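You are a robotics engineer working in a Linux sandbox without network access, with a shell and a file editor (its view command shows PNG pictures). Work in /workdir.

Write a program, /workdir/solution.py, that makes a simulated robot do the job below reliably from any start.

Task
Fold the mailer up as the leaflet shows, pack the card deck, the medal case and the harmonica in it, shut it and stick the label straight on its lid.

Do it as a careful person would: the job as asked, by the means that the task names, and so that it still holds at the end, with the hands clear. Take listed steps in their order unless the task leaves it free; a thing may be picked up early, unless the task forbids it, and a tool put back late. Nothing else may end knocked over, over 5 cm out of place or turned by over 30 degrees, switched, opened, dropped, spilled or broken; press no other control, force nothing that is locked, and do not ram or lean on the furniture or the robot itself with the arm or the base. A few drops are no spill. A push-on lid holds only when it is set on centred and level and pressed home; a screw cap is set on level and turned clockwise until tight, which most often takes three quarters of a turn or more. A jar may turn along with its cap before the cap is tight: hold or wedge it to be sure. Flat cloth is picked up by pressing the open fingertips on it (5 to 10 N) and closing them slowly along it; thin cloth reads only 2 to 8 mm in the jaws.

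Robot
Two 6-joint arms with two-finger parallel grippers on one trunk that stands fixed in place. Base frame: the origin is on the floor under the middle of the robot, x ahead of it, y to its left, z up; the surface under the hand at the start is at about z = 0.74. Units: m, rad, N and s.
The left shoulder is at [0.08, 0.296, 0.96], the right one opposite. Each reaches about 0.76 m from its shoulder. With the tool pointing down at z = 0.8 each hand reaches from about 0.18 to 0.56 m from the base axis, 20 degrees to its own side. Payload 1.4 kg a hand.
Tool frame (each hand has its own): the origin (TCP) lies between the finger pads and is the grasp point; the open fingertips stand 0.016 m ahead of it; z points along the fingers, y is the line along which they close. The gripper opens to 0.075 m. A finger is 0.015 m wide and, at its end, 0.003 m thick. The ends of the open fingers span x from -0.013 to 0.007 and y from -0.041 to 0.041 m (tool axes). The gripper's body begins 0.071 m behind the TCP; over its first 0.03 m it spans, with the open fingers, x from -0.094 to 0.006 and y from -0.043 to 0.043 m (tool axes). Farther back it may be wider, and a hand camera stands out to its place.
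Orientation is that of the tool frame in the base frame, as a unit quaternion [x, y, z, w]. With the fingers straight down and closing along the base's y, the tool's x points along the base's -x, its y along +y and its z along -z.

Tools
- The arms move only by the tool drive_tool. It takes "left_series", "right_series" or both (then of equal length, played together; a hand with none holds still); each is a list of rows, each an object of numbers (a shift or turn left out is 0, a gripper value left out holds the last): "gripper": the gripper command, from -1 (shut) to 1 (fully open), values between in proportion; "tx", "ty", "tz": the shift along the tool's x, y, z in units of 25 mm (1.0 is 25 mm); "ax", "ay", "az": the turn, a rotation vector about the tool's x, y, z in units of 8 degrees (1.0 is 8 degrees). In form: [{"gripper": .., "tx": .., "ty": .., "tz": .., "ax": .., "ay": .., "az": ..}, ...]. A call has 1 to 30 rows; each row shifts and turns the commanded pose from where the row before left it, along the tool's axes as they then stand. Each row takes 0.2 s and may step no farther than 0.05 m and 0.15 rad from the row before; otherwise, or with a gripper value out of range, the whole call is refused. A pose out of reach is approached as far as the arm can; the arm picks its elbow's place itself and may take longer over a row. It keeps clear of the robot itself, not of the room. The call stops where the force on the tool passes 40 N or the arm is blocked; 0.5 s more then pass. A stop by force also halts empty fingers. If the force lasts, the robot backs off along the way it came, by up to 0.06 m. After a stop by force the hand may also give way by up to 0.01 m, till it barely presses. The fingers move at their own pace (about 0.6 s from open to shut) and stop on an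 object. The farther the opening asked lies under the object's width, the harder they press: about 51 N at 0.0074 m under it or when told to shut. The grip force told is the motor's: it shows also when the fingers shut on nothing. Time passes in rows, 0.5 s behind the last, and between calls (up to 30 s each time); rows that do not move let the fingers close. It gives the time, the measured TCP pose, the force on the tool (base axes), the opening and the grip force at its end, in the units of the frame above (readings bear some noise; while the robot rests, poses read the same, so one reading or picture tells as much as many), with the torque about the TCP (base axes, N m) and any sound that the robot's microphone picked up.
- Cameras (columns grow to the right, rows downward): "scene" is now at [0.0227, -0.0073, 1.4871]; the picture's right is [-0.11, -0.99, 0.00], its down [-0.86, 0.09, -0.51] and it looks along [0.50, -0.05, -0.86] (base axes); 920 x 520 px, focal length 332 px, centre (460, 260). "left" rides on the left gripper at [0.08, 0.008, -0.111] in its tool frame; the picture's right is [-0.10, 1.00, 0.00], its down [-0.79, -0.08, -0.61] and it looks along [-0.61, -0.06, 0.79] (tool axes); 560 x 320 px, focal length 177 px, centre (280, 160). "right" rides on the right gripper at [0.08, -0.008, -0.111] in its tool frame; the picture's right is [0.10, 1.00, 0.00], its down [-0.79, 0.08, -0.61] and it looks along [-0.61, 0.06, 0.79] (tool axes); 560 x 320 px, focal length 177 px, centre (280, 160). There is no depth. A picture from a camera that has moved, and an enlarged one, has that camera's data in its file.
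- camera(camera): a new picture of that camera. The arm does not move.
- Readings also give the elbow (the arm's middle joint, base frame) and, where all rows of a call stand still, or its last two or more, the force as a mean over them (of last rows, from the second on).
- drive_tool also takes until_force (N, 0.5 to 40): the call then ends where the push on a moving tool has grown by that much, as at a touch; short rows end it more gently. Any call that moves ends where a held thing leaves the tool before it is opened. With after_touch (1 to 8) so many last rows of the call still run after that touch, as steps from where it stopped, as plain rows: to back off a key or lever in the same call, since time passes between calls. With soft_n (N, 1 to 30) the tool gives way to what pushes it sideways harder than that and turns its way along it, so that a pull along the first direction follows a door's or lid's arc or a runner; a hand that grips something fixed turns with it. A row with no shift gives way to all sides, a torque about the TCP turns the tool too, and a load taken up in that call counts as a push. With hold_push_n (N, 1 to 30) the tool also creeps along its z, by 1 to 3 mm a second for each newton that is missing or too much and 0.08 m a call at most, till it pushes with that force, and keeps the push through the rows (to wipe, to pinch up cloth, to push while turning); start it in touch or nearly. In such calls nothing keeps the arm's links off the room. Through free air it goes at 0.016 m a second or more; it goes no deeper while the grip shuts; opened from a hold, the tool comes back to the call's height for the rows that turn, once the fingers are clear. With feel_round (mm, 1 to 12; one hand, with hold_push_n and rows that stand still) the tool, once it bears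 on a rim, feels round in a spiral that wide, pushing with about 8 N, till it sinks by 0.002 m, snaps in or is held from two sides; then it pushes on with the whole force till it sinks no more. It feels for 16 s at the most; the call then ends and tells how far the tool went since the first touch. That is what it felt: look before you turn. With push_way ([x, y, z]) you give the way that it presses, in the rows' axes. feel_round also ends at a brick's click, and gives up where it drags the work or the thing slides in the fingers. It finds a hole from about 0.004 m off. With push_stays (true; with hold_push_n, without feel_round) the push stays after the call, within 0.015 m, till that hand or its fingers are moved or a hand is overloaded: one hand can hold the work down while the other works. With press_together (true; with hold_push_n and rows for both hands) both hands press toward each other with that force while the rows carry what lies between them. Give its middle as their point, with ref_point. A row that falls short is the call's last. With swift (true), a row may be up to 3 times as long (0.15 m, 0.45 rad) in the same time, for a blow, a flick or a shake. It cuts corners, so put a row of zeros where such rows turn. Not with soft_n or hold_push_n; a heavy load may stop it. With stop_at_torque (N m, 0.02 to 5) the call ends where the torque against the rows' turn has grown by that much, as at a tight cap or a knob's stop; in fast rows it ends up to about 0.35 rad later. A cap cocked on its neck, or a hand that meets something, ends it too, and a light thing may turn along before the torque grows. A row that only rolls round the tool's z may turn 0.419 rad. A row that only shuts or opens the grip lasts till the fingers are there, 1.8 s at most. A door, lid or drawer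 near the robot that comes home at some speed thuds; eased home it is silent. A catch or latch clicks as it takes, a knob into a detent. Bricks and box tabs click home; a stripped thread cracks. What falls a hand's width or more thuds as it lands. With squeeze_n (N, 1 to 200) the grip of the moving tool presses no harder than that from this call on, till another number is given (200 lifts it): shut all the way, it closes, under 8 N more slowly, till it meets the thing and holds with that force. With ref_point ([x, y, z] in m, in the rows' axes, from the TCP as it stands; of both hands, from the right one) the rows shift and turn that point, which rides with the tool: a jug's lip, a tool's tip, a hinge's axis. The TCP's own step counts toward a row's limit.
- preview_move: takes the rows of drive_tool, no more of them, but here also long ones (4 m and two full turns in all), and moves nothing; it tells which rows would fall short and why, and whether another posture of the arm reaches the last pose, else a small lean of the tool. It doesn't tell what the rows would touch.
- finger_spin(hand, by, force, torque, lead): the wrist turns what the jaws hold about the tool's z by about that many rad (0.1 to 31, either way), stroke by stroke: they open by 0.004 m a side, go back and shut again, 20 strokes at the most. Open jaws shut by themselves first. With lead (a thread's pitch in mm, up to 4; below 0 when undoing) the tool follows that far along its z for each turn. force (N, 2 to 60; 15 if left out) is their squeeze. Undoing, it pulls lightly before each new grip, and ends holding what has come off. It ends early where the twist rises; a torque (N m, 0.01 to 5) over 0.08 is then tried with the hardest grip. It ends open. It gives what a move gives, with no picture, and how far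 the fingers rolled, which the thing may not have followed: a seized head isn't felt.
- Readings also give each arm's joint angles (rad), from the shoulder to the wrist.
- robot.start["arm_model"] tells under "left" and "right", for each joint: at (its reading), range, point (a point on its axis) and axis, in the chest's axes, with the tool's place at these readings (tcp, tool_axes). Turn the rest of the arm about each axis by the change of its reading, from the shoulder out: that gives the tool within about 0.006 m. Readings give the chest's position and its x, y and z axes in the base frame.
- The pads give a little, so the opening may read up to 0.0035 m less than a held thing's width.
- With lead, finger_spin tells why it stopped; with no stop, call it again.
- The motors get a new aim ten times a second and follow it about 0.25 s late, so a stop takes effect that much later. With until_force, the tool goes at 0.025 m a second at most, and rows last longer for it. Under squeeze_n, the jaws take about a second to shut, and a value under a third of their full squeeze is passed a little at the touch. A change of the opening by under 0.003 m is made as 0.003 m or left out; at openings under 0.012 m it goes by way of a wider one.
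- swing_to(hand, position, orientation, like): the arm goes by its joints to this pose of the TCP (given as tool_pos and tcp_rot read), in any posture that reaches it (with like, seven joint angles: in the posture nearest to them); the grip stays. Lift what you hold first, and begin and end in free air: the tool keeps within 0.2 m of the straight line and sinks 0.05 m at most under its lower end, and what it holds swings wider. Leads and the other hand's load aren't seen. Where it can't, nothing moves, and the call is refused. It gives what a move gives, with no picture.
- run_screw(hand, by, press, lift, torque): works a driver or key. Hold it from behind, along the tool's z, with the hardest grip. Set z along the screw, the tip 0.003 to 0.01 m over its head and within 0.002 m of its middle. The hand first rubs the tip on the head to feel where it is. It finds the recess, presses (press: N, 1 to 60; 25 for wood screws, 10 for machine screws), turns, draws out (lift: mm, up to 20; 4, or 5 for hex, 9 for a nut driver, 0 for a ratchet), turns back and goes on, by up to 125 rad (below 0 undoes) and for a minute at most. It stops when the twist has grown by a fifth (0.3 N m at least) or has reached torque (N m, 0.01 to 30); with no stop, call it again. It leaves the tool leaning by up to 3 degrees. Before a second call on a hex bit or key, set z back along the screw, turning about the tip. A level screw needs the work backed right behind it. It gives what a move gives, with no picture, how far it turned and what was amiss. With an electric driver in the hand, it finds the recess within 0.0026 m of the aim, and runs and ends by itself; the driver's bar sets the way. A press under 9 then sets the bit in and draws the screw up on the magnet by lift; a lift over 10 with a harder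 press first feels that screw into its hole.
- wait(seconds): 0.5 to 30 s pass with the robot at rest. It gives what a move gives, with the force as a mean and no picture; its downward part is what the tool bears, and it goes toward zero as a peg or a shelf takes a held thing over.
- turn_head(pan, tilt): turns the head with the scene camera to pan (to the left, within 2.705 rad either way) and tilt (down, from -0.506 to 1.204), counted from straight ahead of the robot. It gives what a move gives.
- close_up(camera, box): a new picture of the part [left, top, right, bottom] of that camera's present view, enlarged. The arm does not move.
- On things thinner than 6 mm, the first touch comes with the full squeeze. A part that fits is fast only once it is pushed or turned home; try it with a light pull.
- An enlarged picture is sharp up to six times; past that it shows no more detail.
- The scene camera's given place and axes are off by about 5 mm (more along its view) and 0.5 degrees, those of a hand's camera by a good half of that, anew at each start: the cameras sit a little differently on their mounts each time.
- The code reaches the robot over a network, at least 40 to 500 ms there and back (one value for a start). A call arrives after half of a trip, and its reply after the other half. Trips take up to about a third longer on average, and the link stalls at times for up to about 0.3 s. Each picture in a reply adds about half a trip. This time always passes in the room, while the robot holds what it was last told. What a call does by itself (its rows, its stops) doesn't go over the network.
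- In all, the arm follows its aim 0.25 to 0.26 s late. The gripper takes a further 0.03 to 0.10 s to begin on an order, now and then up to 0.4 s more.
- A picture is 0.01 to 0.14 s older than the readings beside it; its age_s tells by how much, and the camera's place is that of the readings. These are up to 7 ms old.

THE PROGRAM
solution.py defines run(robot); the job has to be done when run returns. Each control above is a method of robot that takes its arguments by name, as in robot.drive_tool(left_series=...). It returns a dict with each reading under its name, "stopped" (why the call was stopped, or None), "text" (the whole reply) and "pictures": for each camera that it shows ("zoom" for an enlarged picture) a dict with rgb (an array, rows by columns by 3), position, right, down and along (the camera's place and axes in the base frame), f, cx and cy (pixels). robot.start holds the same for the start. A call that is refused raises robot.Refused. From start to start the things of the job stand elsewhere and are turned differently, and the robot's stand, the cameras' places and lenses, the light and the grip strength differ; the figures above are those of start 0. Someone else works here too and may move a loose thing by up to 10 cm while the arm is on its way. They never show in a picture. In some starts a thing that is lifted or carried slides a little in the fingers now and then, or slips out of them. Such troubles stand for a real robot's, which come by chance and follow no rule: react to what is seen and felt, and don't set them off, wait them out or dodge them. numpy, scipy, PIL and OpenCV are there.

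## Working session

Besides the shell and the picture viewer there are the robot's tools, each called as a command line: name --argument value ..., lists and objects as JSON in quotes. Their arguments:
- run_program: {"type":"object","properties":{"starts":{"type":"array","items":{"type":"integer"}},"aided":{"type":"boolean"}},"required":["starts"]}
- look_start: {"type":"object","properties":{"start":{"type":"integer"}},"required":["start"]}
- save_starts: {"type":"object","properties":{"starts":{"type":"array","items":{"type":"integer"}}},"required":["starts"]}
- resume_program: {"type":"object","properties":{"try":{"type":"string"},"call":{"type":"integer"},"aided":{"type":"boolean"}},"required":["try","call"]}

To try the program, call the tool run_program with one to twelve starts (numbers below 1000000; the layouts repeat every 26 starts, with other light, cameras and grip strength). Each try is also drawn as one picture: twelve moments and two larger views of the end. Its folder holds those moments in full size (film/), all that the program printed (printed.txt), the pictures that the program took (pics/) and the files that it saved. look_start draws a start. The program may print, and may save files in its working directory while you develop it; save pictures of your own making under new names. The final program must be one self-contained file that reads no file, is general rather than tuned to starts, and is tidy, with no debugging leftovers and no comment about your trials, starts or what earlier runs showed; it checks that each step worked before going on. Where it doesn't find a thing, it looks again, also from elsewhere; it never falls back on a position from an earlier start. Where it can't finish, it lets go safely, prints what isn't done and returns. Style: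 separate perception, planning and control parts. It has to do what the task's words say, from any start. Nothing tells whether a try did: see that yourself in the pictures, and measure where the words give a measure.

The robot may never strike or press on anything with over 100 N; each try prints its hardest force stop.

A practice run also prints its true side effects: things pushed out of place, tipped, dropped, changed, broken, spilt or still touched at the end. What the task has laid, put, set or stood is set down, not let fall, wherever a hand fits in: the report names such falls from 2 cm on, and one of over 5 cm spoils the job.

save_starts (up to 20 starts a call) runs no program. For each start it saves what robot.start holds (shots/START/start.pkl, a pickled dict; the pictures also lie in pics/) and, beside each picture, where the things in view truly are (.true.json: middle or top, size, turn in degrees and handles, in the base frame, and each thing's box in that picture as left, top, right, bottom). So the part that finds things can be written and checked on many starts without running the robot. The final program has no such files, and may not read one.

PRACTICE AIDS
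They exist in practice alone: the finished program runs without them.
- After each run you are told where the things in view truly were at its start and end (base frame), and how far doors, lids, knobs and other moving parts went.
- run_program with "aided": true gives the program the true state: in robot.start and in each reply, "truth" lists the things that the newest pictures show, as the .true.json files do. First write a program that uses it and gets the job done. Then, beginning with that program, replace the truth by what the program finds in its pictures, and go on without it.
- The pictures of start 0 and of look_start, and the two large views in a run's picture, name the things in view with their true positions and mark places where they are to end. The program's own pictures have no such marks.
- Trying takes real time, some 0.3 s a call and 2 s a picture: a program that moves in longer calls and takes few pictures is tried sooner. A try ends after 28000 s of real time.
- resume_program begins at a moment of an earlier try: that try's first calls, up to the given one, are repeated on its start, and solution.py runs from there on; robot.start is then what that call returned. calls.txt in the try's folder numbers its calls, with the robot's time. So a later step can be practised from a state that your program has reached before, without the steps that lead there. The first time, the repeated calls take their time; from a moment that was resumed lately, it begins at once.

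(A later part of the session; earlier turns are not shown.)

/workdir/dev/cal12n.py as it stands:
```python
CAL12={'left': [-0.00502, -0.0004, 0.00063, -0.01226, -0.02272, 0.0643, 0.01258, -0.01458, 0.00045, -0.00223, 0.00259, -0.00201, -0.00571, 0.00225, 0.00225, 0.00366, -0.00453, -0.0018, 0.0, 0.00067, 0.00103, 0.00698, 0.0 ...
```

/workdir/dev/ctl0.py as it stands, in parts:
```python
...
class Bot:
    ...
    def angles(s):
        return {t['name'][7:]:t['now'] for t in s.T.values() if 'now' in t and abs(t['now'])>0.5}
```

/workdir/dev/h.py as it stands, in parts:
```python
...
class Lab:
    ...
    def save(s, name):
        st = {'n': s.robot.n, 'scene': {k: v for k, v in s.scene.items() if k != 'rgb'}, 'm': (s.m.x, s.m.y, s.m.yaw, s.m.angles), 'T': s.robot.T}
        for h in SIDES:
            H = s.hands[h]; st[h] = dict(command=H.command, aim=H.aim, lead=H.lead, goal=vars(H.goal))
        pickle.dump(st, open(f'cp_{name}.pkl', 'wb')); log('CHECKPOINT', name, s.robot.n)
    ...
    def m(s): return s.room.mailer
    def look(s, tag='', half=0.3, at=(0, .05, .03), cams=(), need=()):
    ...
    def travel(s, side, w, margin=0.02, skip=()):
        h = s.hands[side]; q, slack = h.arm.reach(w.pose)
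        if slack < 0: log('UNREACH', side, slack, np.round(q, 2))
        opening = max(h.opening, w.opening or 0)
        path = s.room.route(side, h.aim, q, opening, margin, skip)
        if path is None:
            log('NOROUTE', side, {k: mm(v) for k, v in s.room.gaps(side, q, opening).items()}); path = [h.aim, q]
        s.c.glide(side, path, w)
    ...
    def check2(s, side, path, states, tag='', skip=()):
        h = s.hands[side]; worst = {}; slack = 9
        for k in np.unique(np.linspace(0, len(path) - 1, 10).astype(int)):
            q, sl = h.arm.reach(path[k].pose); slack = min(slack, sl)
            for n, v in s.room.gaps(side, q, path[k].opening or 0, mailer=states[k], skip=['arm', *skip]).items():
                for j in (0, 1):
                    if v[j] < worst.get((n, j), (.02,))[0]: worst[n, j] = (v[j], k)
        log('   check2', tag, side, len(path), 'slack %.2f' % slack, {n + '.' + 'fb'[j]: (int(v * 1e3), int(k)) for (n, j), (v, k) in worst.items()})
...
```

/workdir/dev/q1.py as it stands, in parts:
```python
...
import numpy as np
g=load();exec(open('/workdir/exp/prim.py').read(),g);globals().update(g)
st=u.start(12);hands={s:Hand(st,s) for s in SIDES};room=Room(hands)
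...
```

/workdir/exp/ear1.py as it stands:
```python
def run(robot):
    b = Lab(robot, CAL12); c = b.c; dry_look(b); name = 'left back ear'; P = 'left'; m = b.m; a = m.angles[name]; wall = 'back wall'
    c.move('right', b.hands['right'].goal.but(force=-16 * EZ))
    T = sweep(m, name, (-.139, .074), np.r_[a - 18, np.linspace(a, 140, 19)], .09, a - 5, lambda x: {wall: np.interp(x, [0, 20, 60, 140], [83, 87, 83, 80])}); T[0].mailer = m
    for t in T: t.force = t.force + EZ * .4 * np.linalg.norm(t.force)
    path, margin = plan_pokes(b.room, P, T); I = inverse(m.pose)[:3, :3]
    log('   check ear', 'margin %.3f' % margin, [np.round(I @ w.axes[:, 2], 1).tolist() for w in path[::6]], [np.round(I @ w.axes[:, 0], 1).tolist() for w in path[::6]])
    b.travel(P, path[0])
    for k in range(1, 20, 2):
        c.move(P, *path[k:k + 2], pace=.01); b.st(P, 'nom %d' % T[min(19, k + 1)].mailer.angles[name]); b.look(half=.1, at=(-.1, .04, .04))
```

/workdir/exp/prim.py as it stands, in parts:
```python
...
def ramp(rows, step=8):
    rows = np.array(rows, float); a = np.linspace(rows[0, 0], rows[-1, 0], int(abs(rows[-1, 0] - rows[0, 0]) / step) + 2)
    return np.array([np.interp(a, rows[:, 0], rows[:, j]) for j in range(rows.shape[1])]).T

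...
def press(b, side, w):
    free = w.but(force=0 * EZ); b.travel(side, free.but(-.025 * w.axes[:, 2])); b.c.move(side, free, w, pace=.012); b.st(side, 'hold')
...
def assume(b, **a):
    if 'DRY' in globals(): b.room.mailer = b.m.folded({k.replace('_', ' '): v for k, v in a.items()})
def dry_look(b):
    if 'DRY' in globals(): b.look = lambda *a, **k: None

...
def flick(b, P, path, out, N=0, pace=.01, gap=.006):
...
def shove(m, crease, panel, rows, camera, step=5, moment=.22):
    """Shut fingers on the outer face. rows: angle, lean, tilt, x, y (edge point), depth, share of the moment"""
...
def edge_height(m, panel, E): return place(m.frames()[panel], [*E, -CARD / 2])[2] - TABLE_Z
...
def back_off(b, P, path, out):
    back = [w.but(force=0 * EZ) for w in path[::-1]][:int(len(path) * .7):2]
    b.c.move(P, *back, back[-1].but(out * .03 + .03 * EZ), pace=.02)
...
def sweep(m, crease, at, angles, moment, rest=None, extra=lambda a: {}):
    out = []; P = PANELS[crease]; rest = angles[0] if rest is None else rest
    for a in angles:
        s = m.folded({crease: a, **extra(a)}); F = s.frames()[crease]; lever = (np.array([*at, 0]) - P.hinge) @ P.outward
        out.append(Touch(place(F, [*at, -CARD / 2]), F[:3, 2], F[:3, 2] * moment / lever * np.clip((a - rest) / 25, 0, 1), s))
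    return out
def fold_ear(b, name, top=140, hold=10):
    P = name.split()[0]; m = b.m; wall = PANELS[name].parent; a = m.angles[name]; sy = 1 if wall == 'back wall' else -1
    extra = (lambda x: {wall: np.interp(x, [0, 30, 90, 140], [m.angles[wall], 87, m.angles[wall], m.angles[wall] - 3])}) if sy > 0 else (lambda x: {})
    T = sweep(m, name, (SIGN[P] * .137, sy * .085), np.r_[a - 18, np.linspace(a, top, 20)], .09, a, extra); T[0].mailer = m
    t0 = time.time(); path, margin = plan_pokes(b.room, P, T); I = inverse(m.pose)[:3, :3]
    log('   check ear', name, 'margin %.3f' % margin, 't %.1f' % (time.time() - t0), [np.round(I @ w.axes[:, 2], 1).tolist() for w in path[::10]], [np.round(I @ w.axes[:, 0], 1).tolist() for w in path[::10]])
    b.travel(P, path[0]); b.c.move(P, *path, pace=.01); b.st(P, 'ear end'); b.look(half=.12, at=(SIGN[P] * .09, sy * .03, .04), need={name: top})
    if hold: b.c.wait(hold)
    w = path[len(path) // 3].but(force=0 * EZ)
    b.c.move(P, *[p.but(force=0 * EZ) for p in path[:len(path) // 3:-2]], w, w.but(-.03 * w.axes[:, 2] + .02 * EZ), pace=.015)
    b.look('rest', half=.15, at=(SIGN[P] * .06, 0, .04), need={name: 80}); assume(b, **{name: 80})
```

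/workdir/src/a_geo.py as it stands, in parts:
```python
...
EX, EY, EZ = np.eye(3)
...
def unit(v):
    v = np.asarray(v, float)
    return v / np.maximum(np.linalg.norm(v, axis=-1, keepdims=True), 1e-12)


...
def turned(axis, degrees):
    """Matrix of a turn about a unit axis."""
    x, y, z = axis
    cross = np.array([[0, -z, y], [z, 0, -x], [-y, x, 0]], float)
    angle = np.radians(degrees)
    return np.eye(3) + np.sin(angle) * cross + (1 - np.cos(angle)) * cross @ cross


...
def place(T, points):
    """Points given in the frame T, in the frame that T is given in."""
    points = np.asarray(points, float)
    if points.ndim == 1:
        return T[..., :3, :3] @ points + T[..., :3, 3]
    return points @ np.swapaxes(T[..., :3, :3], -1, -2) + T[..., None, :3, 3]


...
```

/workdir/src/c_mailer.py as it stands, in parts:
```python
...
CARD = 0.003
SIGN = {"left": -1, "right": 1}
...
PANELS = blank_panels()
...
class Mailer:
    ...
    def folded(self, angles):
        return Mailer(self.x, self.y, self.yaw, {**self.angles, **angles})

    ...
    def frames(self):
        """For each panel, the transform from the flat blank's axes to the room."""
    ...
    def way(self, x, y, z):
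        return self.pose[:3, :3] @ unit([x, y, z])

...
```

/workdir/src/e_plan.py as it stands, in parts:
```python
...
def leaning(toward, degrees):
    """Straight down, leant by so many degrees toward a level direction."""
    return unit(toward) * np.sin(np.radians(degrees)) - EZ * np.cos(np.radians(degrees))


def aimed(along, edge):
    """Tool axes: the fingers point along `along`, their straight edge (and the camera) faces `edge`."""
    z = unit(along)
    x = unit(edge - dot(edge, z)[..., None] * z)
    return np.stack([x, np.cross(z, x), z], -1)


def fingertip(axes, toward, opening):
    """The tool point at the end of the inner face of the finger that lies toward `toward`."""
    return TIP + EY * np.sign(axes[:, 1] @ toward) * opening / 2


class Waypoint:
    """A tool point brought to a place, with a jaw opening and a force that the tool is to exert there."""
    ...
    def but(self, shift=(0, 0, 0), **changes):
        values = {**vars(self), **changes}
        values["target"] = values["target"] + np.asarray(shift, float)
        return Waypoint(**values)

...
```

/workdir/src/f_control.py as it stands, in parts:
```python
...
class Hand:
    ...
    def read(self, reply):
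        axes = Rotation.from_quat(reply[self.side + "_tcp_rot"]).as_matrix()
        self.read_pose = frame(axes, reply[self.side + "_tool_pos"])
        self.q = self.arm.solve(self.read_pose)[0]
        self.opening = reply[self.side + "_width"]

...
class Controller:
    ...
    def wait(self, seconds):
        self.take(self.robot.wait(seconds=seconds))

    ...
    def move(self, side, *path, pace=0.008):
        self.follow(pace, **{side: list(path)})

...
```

View /workdir/dev/t.png

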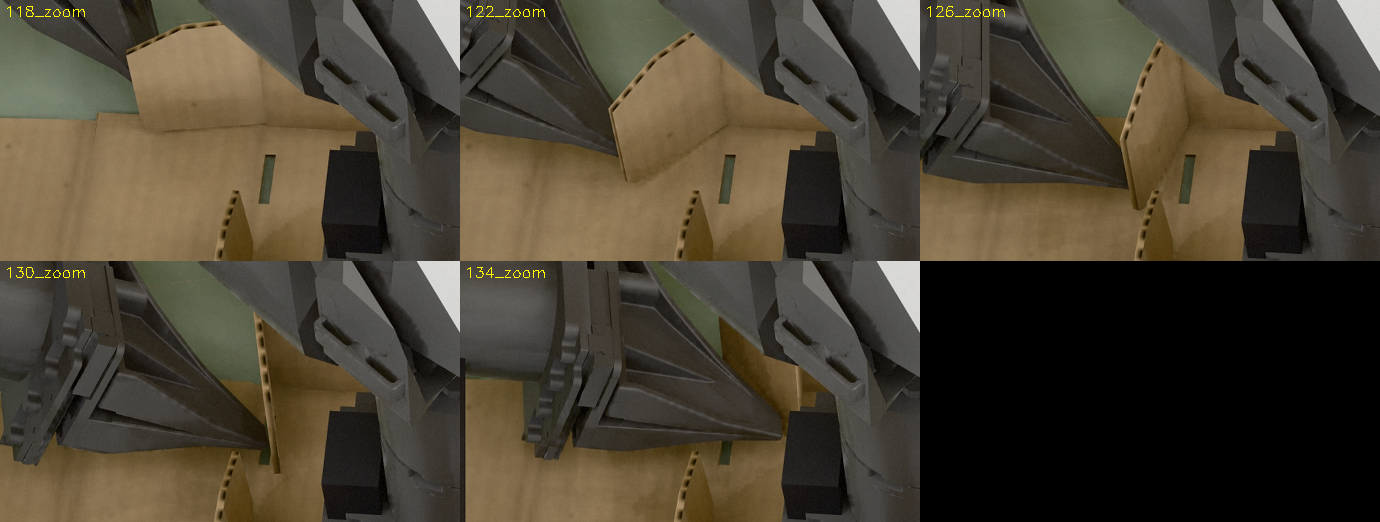

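```bash
cd /workdir
cat >> exp/prim.py <<'E'

def stroke2(m, shares, panel, reach, rows, camera, opening, moment, step=5):
    """rows: angle, lean, tilt, skew, across, depth, axial, share; reach = flat distance of the edge along the first crease's outward"""
    crease = next(iter(shares)); P = PANELS[crease]; inward = -(m.frames()[P.parent][:3, :3] @ P.outward); path, states = [], []
    for angle, lean, tilt, skew, across, depth, axial, share in ramp(rows, step):
        s = m.folded({n: angle * k for n, k in shares.items()}); F = s.frames(); T = F[panel]; axis = F[crease][:3, :3] @ P.axis
        corner = place(T, P.outward * reach + np.abs(P.axis) * across - EZ * CARD / 2); face = lean - (0 if opening else 17)
        tip = corner + leaning(inward, face) * depth if face + angle < 90 else corner - T[:3, :3] @ P.outward * depth
        chord = (tip if face + angle >= 90 else corner) - place(F[crease], P.hinge); chord -= axis * (chord @ axis); normal = np.cross(axis, unit(chord))
        A = turned(normal, skew) @ aimed(leaning(inward, lean), camera) @ turned(EY, -tilt)
        point = (fingertip(A, -inward, opening) if opening else fingertip(A, inward, .006)) + EX * .005 * np.clip(tilt / 10, -1, 1)
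        path.append(Waypoint(A, tip, point, opening, normal * moment * share / np.linalg.norm(chord) - unit(chord) * axial)); states.append(s)
    return path, states
def play_stroke(b, P, path, out, flat=False, hold=0, see={}):
    if flat: flick(b, P, path, out)
    else:
        w = path[0].but(force=0 * EZ); b.travel(P, w.but(out * .02 + .005 * EZ)); b.c.move(P, w.but(out * .008), w); b.c.move(P, *path, pace=.012); b.st(P, 'end')
    b.look(**see)
    if hold: b.c.wait(hold)
    back_off(b, P, path, out); b.look('rest', **see)
def side_prefold(b, P):
    s = SIGN[P]; m = b.m; out = m.way(s, 0, 0); cam = m.way(0, -1, 0); see = dict(half=.13, at=(s * .14, 0, .03))
    top, inner, outer = (P + n for n in (' wall top', ' inner wall', ' outer wall')); sh = {top: .55, inner: .45}; total = lambda: b.m.angles[top] + b.m.angles[inner]
    for k in range(3):
        a = total(); m = b.m
        if a > 25: break
        h = edge_height(m, inner, (s * .2487, 0)); flat = h < .008; d = 0 if flat else min(.016, h - .003); lean = 12 if flat else 24; N = 4.5
        path, st = stroke2(m, sh, inner, .2487, [(a, lean, 0, 0, 0, d, N, 0), (a + 22, lean, 0, 0, 0, d, N, 1), (45, 26, 0, 0, 0, d, N * .6, 1), (62, 28, 0, 0, 0, .016, 1.5, 1), (105, 28, 0, 0, 0, .016, 1, 1)], cam, .04, .11, 4)
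        b.check2(P, path, st, 'flick'); play_stroke(b, P, path, out, flat, 0, see); assume(b, **{top: 25, inner: 20})
    a = total(); m = b.m
    path, st = stroke2(m, sh, inner, .2487, [(a, 35, 0, 0, 0, .018, 0, 0), (80, 32, 0, 0, 0, .018, 0, .8), (150, 28, 0, 0, 0, .022, 0, 1.2), (182, 25, 0, 0, 0, .025, 0, 2)], cam, 0, .11)
    b.check2(P, path, st, 'prefold'); play_stroke(b, P, path, out, False, 20, see); assume(b, **{top: 58, inner: 48})
def side_raise(b, P):
    s = SIGN[P]; m = b.m; out = m.way(s, 0, 0); cam = m.way(0, -1, 0); see = dict(half=.13, at=(s * .12, 0, .03)); outer = P + ' outer wall'
    path, st = stroke2(m, {outer: 1}, outer, .176, [(0, 45, 15, 0, 0, 0, 3, 0), (14, 45, 15, 0, 0, 0, 3, 1), (40, 45, 20, 0, 0, .004, 2, 1), (62, 45, 25, 0, 0, .018, 0, 1), (90, 40, 25, 0, 0, .018, 0, 1.3), (91, 40, 25, 0, 0, .018, 0, 2)], cam, 0, .13)
    b.check2(P, path, st, 'outer'); play_stroke(b, P, path, out, False, 15, see); assume(b, **{outer: 50})
E
python3 - <<'E'
s=open('/workdir/exp/prim.py').read()
i=s.index("    extra = (lambda x: {wall");j=s.index("    t0 = time.time(); path, margin")
s=s[:i]+"""    w0 = m.angles[wall]; extra = (lambda x: {wall: np.interp(x, [0, 90, 140], [w0, w0, w0 - 8])}) if sy > 0 else (lambda x: {})
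    T = sweep(m, name, (SIGN[P] * .139, sy * .074), np.r_[a - 18, np.linspace(a, top, 19)], .075, a - 5, extra); T[0].mailer = m
    for t in T: t.force = t.force + EZ * .3 * np.linalg.norm(t.force)
"""+s[j:]
s=s.replace("def fold_ear(b, name, top=140, hold=10):","def fold_ear(b, name, top=135, hold=10):")
open('/workdir/exp/prim.py','w').write(s)
open('/workdir/exp/side1.py','w').write('''def run(robot):
    b = Lab(robot, CAL12); c = b.c; dry_look(b)
    c.move('right', b.hands['right'].goal.but(force=-16 * EZ))
    fold_ear(b, 'left back ear'); b.save('ear2')
    side_prefold(b, 'left'); b.st('right'); b.save('L')
    side_raise(b, 'left'); b.st('right'); b.save('outer')
''')
E
dev/mk prim+side1 12 33:ear1
```

```text
   check ear left back ear margin 0.010 t 0.6 [[0.3, -0.2, -0.9], [0.8, 0.1, -0.6]] [[-0.1, -1.0, 0.2], [0.2, -1.0, 0.1]]
   check2 flick left 28 slack 0.71 {'table.f': (0, 0), 'mailer.f': (-9, 27), 'mailer.b': (1, 27)}
   check2 prefold left 29 slack 0.73 {'mailer.f': (-2, 28), 'mailer.b': (-15, 24), 'table.f': (6, 28)}
   check2 outer left 20 slack 0.69 {'table.f': (-3, 0), 'mailer.f': (0, 14)}
 rows 226
resume runs/033_start12 call 81
```

```bash
cd /workdir; ls; wc -l src/* dev/*.py exp/*.py
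```

```text
dev
exp
pics
runs
shots
solution.py
src
start0
    66 src/a_geo.py
   158 src/b_arm.py
   120 src/c_mailer.py
   210 src/e_plan.py
   145 src/f_control.py
    10 dev/armm.py
    12 dev/base0.py
    64 dev/cal0.py
    29 dev/cal1.py
     1 dev/cal12.py
     1 dev/cal12n.py
    46 dev/cal2.py
    25 dev/cal3.py
    34 dev/cal4.py
    18 dev/cal5.py
    52 dev/ctl0.py
    57 dev/ctl1.py
    52 dev/ctl2.py
    23 dev/dry.py
    27 dev/e1.py
    26 dev/e2.py
    32 dev/e3.py
    27 dev/fake.py
   125 dev/h.py
    44 dev/kin.py
    21 dev/lay.py
     7 dev/lib.py
    58 dev/p1.py
    15 dev/q1.py
     8 dev/q2.py
    12 dev/sheet.py
    39 dev/sph.py
    23 dev/t.py
    29 dev/u.py
    24 exp/back1.py
    35 exp/back2.py
    31 exp/back3.py
    13 exp/creep.py
    10 exp/ear1.py
    20 exp/flick1.py
    16 exp/flick2.py
    18 exp/flick3.py
    20 exp/front1.py
   239 exp/prim.py
     6 exp/side1.py
     5 exp/walls0.py
    10 exp/walls1.py
    16 exp/walls2.py
  2079 total
```

```bash
cd /workdir; cat src/a_geo.py src/b_arm.py src/c_mailer.py
```

```text
import numpy as np
import cv2
from scipy.ndimage import map_coordinates
from scipy.optimize import least_squares
from scipy.spatial.transform import Rotation

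# ======================================================================
# Geometry
# ======================================================================

EX, EY, EZ = np.eye(3)
SIDES = ("left", "right")
TABLE_Z = 0.74


def unit(v):
    v = np.asarray(v, float)
    return v / np.maximum(np.linalg.norm(v, axis=-1, keepdims=True), 1e-12)


def dot(a, b):
    return np.sum(a * b, axis=-1)


def rotation(vector):
    """Rotation matrix of a rotation vector (rad); also for a stack of them."""
    return Rotation.from_rotvec(vector).as_matrix()


def rotation_vector(matrix):
    return Rotation.from_matrix(matrix).as_rotvec()


def turned(axis, degrees):
    """Matrix of a turn about a unit axis."""
    x, y, z = axis
    cross = np.array([[0, -z, y], [z, 0, -x], [-y, x, 0]], float)
    angle = np.radians(degrees)
    return np.eye(3) + np.sin(angle) * cross + (1 - np.cos(angle)) * cross @ cross


def frame(axes=np.eye(3), origin=(0, 0, 0)):
    """Homogeneous transform; axes and origin may be stacks."""
    axes, origin = np.asarray(axes, float), np.asarray(origin, float)
    result = np.zeros(np.broadcast_shapes(axes.shape[:-2], origin.shape[:-1]) + (4, 4))
    result[..., :3, :3] = axes
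    result[..., :3, 3] = origin
    result[..., 3, 3] = 1
    return result


def inverse(T):
    axes = np.swapaxes(T[..., :3, :3], -1, -2)
    return frame(axes, -(axes @ T[..., :3, 3:])[..., 0])


def place(T, points):
    """Points given in the frame T, in the frame that T is given in."""
    points = np.asarray(points, float)
    if points.ndim == 1:
        return T[..., :3, :3] @ points + T[..., :3, 3]
    return points @ np.swapaxes(T[..., :3, :3], -1, -2) + T[..., None, :3, 3]


def wrap(degrees, period=360):
    return (degrees + period / 2) % period - period / 2


# ======================================================================
# Model of an arm
# ======================================================================

UPPER_ARM, FOREARM, FOREARM_OFFSET, WRIST_LINK = 0.264, 0.245, 0.060, 0.074
SHOULDER_OFFSET = 0.020
TCP_FROM_WRIST = np.array([0.044, 0.0, 0.1664])
USED_JOINTS = [0, 1, 3, 4, 5, 6]
LINK_MASSES = (1.47, 0.98, 0.47, 0.40, 0.60)
JOINT_STIFFNESS = np.array([80.0, 80.0, 80.0, 10.0, 10.0, 10.0])
JOINT_LAG = np.array([0.0025, 0.005, 0.003, 0.002, 0.004, 0.0035])
TIP = np.array([0.001, 0.0, 0.016])
WIDE_OPEN = 0.075

# Spread of an arm's errors: joint zeros, tilt and shift of its foot, shift and turn of its camera, sag.
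ERROR_SPREAD = np.repeat([0.04, 0.04, 0.012, 0.005, 0.003, 0.005, 0.003, 0.003], 3)


def capsule_spheres(capsules):
    """Rows (link, x, y, z, radius) that fill capsules given as (link, end, end, radius)."""
    rows = []
    for link, a, b, radius in capsules:
        count = int(np.ceil(np.linalg.norm(np.subtract(a, b)) / max(radius, 0.008))) + 1
        rows += [(link, *centre, radius) for centre in np.linspace(a, b, count)]
    return np.array(rows)


BODY_SPHERES = capsule_spheres(
    [(5, (x, -0.029, -0.086), (x, 0.029, -0.086), 0.018) for x in (-0.078, -0.055, -0.033, -0.010)]
    + [(5, (-0.01, 0, -0.115), (0.07, 0, -0.118), 0.010), (5, (0.087, 0, -0.12), (0.087, 0, -0.12), 0.021),
       (4, (0, 0, 0), (0, 0, 0.06), 0.034), (3, (-0.04, 0, 0.074), (-0.066, 0, 0.074), 0.039),
       (3, (-0.04, 0, 0.03), (-0.05, 0, 0.06), 0.027), (3, (0, -0.02, 0), (0, 0.02, 0), 0.034),
       (2, (-0.055, 0, 0.02), (-0.06, 0, 0.22), 0.037), (2, (0, -0.02, 0), (0, 0.02, 0), 0.042),
       (1, (0, 0, 0.12), (0, 0, 0.24), 0.04)])

# A finger is a wedge: by height z, the far end of its slanted edge and its half thickness.
FINGER_SPHERES = capsule_spheres(
    [(5, (0.006 - r, r, z), (far + r, r, z), r) for z, far, r in (
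        (0.0145, -0.005, 0.0015), (0.008, -0.012, 0.0025), (0.0, -0.020, 0.0037), (-0.01, -0.030, 0.0052),
        (-0.021, -0.041, 0.0068), (-0.034, -0.054, 0.0087), (-0.047, -0.073, 0.0105), (-0.06, -0.094, 0.0125))])


class Arm:
    """Kinematics of one arm. Joint angles and poses may be stacks."""

    def __init__(self, start, side):
        self.side = side
        model = start["arm_model"][side]
        self.limits = np.array(model["range"])[USED_JOINTS]
        points = np.array(model["point"]) + start["chest position"]
        self.base = np.array([points[0][0], points[0][1], points[1][2]])
        self.errors = np.zeros(len(ERROR_SPREAD))

    def links(self, q):
        """Frames of the turret, upper arm, forearm, wrist link, wrist and tool."""
        q = np.asarray(q, float)
        zero = np.zeros_like(q[..., 0])
        out = np.stack([np.cos(q[..., 0]), -np.sin(q[..., 0]), zero], -1)
        across = np.stack([np.sin(q[..., 0]), np.cos(q[..., 0]), zero], -1)

        def pitched(angle):
            c, s = np.cos(angle)[..., None], np.sin(angle)[..., None]
            return out * c - EZ * s, out * s + EZ * c

        def axes(x, y, z):
            return np.stack([x, y, z], -1)

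        x2, z2 = pitched(q[..., 1])
        x3, z3 = pitched(q[..., 1] + q[..., 2])
        x4, z4 = pitched(q[..., 1] + q[..., 2] + q[..., 3])
        shoulder = self.base + SHOULDER_OFFSET * out
        elbow = shoulder + UPPER_ARM * z2
        knuckle = elbow + FOREARM * z3 - FOREARM_OFFSET * x3
        wrist = knuckle + WRIST_LINK * z4
        c5, s5, c6, s6 = (f(q[..., j, None]) for j in (4, 5) for f in (np.cos, np.sin))
        z5, y5 = z4 * s5 - across * c5, across * s5 + z4 * c5
        tool = axes(x4 * c6 - y5 * s6, x4 * s6 + y5 * c6, z5)
        all_axes = [axes(out, across, EZ + 0 * out), axes(x2, across, z2), axes(x3, across, z3),
                    axes(x4, across, z4), axes(x4, y5, z5), tool]
        origins = [self.base + 0 * out, shoulder, elbow, knuckle, wrist, wrist + tool @ TCP_FROM_WRIST]
        return frame(np.stack(all_axes, -3), np.stack(origins, -2))

    def tool(self, q):
        return self.links(q)[..., 5, :, :]

    def solve(self, T):
        """Joint angles for tool poses, and how far inside its limits the arm then is (rad)."""
        x, z = T[..., :3, 0], T[..., :3, 2]
        wrist = T[..., :3, 3] - T[..., :3, :3] @ TCP_FROM_WRIST - self.base
        q1 = -np.arctan2(wrist[..., 1], wrist[..., 0])
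        out = np.stack([np.cos(q1), -np.sin(q1), 0 * q1], -1)
        across = np.stack([np.sin(q1), np.cos(q1), 0 * q1], -1)
        pitch = np.arctan2(dot(z, out), z[..., 2]) % (2 * np.pi)
        q5 = np.arccos(np.clip(-dot(z, across), -1, 1))
        x4 = out * np.cos(pitch)[..., None] - EZ * np.sin(pitch)[..., None]
        q6 = np.arctan2(-dot(x, np.cross(z, x4)), dot(x, x4))
        r = dot(wrist, out) - SHOULDER_OFFSET - WRIST_LINK * np.sin(pitch)
        h = wrist[..., 2] - WRIST_LINK * np.cos(pitch)
        lower = np.hypot(FOREARM, FOREARM_OFFSET)
        cosine = (r * r + h * h - UPPER_ARM ** 2 - lower ** 2) / (2 * UPPER_ARM * lower)
        bend = np.arccos(np.clip(cosine, -1, 1))
        q2 = np.arctan2(r, h) - np.arctan2(lower * np.sin(bend), UPPER_ARM + lower * np.cos(bend))
        q3 = bend + np.arctan2(FOREARM_OFFSET, FOREARM)
        q = np.stack([q1, q2, q3, pitch - q2 - q3, q5, q6], -1)
        slack = np.minimum(q - self.limits[:, 0], self.limits[:, 1] - q).min(-1)
        return q, np.minimum(slack, (0.985 - cosine) * 2)

    def jacobian(self, q, point=(0, 0, 0)):
        """Rates of a tool point's place and of the tool's turn, by joint."""
        L = self.links(q)
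        axes = np.stack([-L[..., 0, :3, 2], L[..., 1, :3, 1], L[..., 2, :3, 1], L[..., 3, :3, 1],
                         -L[..., 4, :3, 0], -L[..., 5, :3, 2]], -2)
        arms = place(L[..., 5, :, :], point)[..., None, :] - L[..., :3, 3][..., [0, 1, 2, 3, 4, 4], :]
        return np.swapaxes(np.concatenate([np.cross(axes, arms), axes], -1), -1, -2)

    def weight_torques(self, q):
        """Torque of the arm's own weight on each joint (N m)."""
        L = self.links(q)
        origins = L[..., :3, 3]
        centres = [(origins[..., 1, :] + origins[..., 2, :]) / 2, (origins[..., 2, :] + origins[..., 3, :]) / 2,
                   (origins[..., 3, :] + origins[..., 4, :]) / 2, origins[..., 4, :],
                   place(L[..., 5, :, :], [-0.04, 0, -0.1])]
        axes = [L[..., 1, :3, 1], L[..., 2, :3, 1], L[..., 3, :3, 1], -L[..., 4, :3, 0], -L[..., 5, :3, 2]]
        torques = np.zeros(np.shape(q))
        for j, pivot in enumerate((1, 2, 3, 4, 4)):
            for mass, centre in zip(LINK_MASSES[j:], centres[j:]):
                lever = centre - origins[..., pivot, :]
                torques[..., j + 1] += 9.81 * mass * dot(np.cross(lever, -EZ), axes[j])
        return torques

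    def mount(self, errors):
        """How the arm's foot truly stands, against where it is said to stand."""
        tilt = rotation(errors[6:9])
        return frame(tilt, self.base + errors[9:12] - tilt @ self.base)

    def true_links(self, q, errors=None):
        errors = self.errors if errors is None else errors
        bent = q + errors[:6] + errors[18:24] * self.weight_torques(q)
        return self.mount(errors) @ self.links(bent)

    def true_tool(self, q, errors=None):
        return self.true_links(q, errors)[..., 5, :, :]

    def reach(self, T):
        """Motor angles that truly bring the tool to T, and the slack to the limits."""
        bent, stretch = self.solve(inverse(self.mount(self.errors)) @ T)
        q = bent - self.errors[:6] - self.errors[18:24] * self.weight_torques(bent)
        stretch = np.minimum(stretch, self.solve(self.tool(q))[1])
        return q, stretch

    def spheres(self, q, opening):
        """Centres and radii of spheres that cover the arm; the fingers' come first."""
        fingers = np.concatenate([(FINGER_SPHERES + [0, 0, opening / 2, 0, 0]) * [1, 1, s, 1, 1] for s in (1, -1)])
        table = np.concatenate([fingers, BODY_SPHERES])
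        L = self.true_links(q)[..., table[:, 0].astype(int), :, :]
        return (L[..., :3, :3] @ table[:, 1:4, None])[..., 0] + L[..., :3, 3], table[:, 4]


# ======================================================================
# Model of the mailer and of the room
# ======================================================================

CARD = 0.003
SIGN = {"left": -1, "right": 1}
OTHER = {"left": "right", "right": "left"}


class Panel:
    """A convex piece of the blank, in the flat blank's axes: x right, y toward the lid, z up."""

    def __init__(self, corners, parent=None, hinge=(0, 0), outward=(1, 0)):
        corners = np.array(corners, float)
        if cv2.contourArea(corners.astype(np.float32), oriented=True) < 0:
            corners = corners[::-1]
        self.corners = np.c_[corners, np.zeros(len(corners))]
        self.normals = unit(np.cross(np.roll(self.corners, -1, 0) - self.corners, EZ))
        self.parent = parent
        self.hinge = np.array([*hinge, 0.0])
        self.outward = np.array([*outward, 0.0])
        self.axis = np.cross(self.outward, EZ)

    def outside(self, points):
        """How far points lie outside the outline, seen along the panel's normal."""
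        return (points @ self.normals.T - dot(self.corners, self.normals)).max(-1)


def blank_panels():
    def both_ways(half):
        return half + [(-x, y) for x, y in half[::-1]]

    panels = {
        "base": Panel(both_ways([(0.0983, -0.059), (0.0983, 0.059)])),
        "front wall": Panel(both_ways([(0.095, -0.1315), (0.095, -0.059)]), "base", (0, -0.059), (0, -1)),
        "back wall": Panel(both_ways([(0.095, 0.059), (0.095, 0.132)]), "base", (0, 0.059), (0, 1)),
        "lid": Panel(both_ways([(0.0868, 0.132), (0.0868, 0.2469)]), "back wall", (0, 0.132), (0, 1)),
        "tuck flap": Panel(both_ways([(0.0822, 0.2469), (0.0822, 0.2935), (0.0763, 0.3076), (0.0622, 0.3135)]),
                           "lid", (0, 0.2469), (0, 1))}
    ear = [(0.095, 0.0625), (0.146, 0.0625), (0.149, 0.0655), (0.149, 0.115), (0.123, 0.128), (0.095, 0.130)]
    wing = [(0.0868, 0.1335), (0.105, 0.137), (0.120, 0.146), (0.136, 0.163), (0.150, 0.183), (0.150, 0.2175),
            (0.0868, 0.240)]

    def strip(near, far, near_half, far_half):
        return [(near, -near_half), (far, -far_half), (far, far_half), (near, near_half)]

    for side, s in SIGN.items():
        for name, corners, parent, hinge in (
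                ("front ear", [(x, -y) for x, y in ear], "front wall", 0.095),
                ("back ear", ear, "back wall", 0.095),
                ("lid wing", wing, "lid", 0.0868),
                ("outer wall", strip(0.0983, 0.1713, 0.0605, 0.0605), "base", 0.0983),
                ("wall top", strip(0.1713, 0.1782, 0.0565, 0.0565), side + " outer wall", 0.1713),
                ("inner wall", strip(0.1782, 0.2487, 0.0565, 0.054), side + " wall top", 0.1782)):
            panels[f"{side} {name}"] = Panel([(s * x, y) for x, y in corners], parent, (s * hinge, 0), (s, 0))
    return panels


PANELS = blank_panels()
CREASES = [name for name in PANELS if name != "base"]


class Mailer:
    """Where the mailer lies and how far each crease is folded (degrees)."""

    def __init__(self, x, y, yaw, angles=None):
        self.x, self.y, self.yaw = x, y, yaw
        self.angles = dict(angles or dict.fromkeys(CREASES, 0.0))
        self.pose = frame(turned(EZ, yaw), (x, y, TABLE_Z + CARD / 2))

    def folded(self, angles):
        return Mailer(self.x, self.y, self.yaw, {**self.angles, **angles})

    def moved(self, x, y, yaw):
        return Mailer(x, y, yaw, self.angles)

    def frames(self):
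        """For each panel, the transform from the flat blank's axes to the room."""
        frames = {"base": self.pose}
        for name in CREASES:
            panel = PANELS[name]
            fold = turned(panel.axis, self.angles[name])
            frames[name] = frames[panel.parent] @ frame(fold, panel.hinge - fold @ panel.hinge)
        return frames

    def point(self, x, y, z):
        return place(self.pose, [x, y, z])

    def way(self, x, y, z):
        return self.pose[:3, :3] @ unit([x, y, z])

    def distance(self, points, skip=()):
        """Distance of points from the card."""
        nearest = np.full(points.shape[:-1], np.inf)
        for name, T in self.frames().items():
            if name not in skip:
                local = (points - T[:3, 3]) @ T[:3, :3]
                across = np.abs(local[..., 2]) - CARD / 2
                along = PANELS[name].outside(local)
                gap = np.hypot(np.maximum(across, 0), np.maximum(along, 0)) + np.minimum(np.maximum(across, along), 0)
                nearest = np.minimum(nearest, gap)
        return nearest


class Block:
    """An upright box: an item, the feeder, the leaflet's stand, the robot's platform."""

    def __init__(self, centre, yaw, size):
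        self.centre, self.yaw, self.size = np.array(centre, float), yaw, np.array(size, float)
        self.pose = frame(turned(EZ, yaw), self.centre)

    def distance(self, points):
        beyond = np.abs((points - self.centre) @ self.pose[:3, :3]) - self.size / 2
        return np.linalg.norm(np.maximum(beyond, 0), axis=-1) + np.minimum(beyond.max(-1), 0)


PLATFORM = Block((-0.05, 0, 0.885), 0, (0.41, 0.84, 0.045))
TRUNK = Block((-0.03, 0, 1.1), 0, (0.18, 0.14, 0.9))
```

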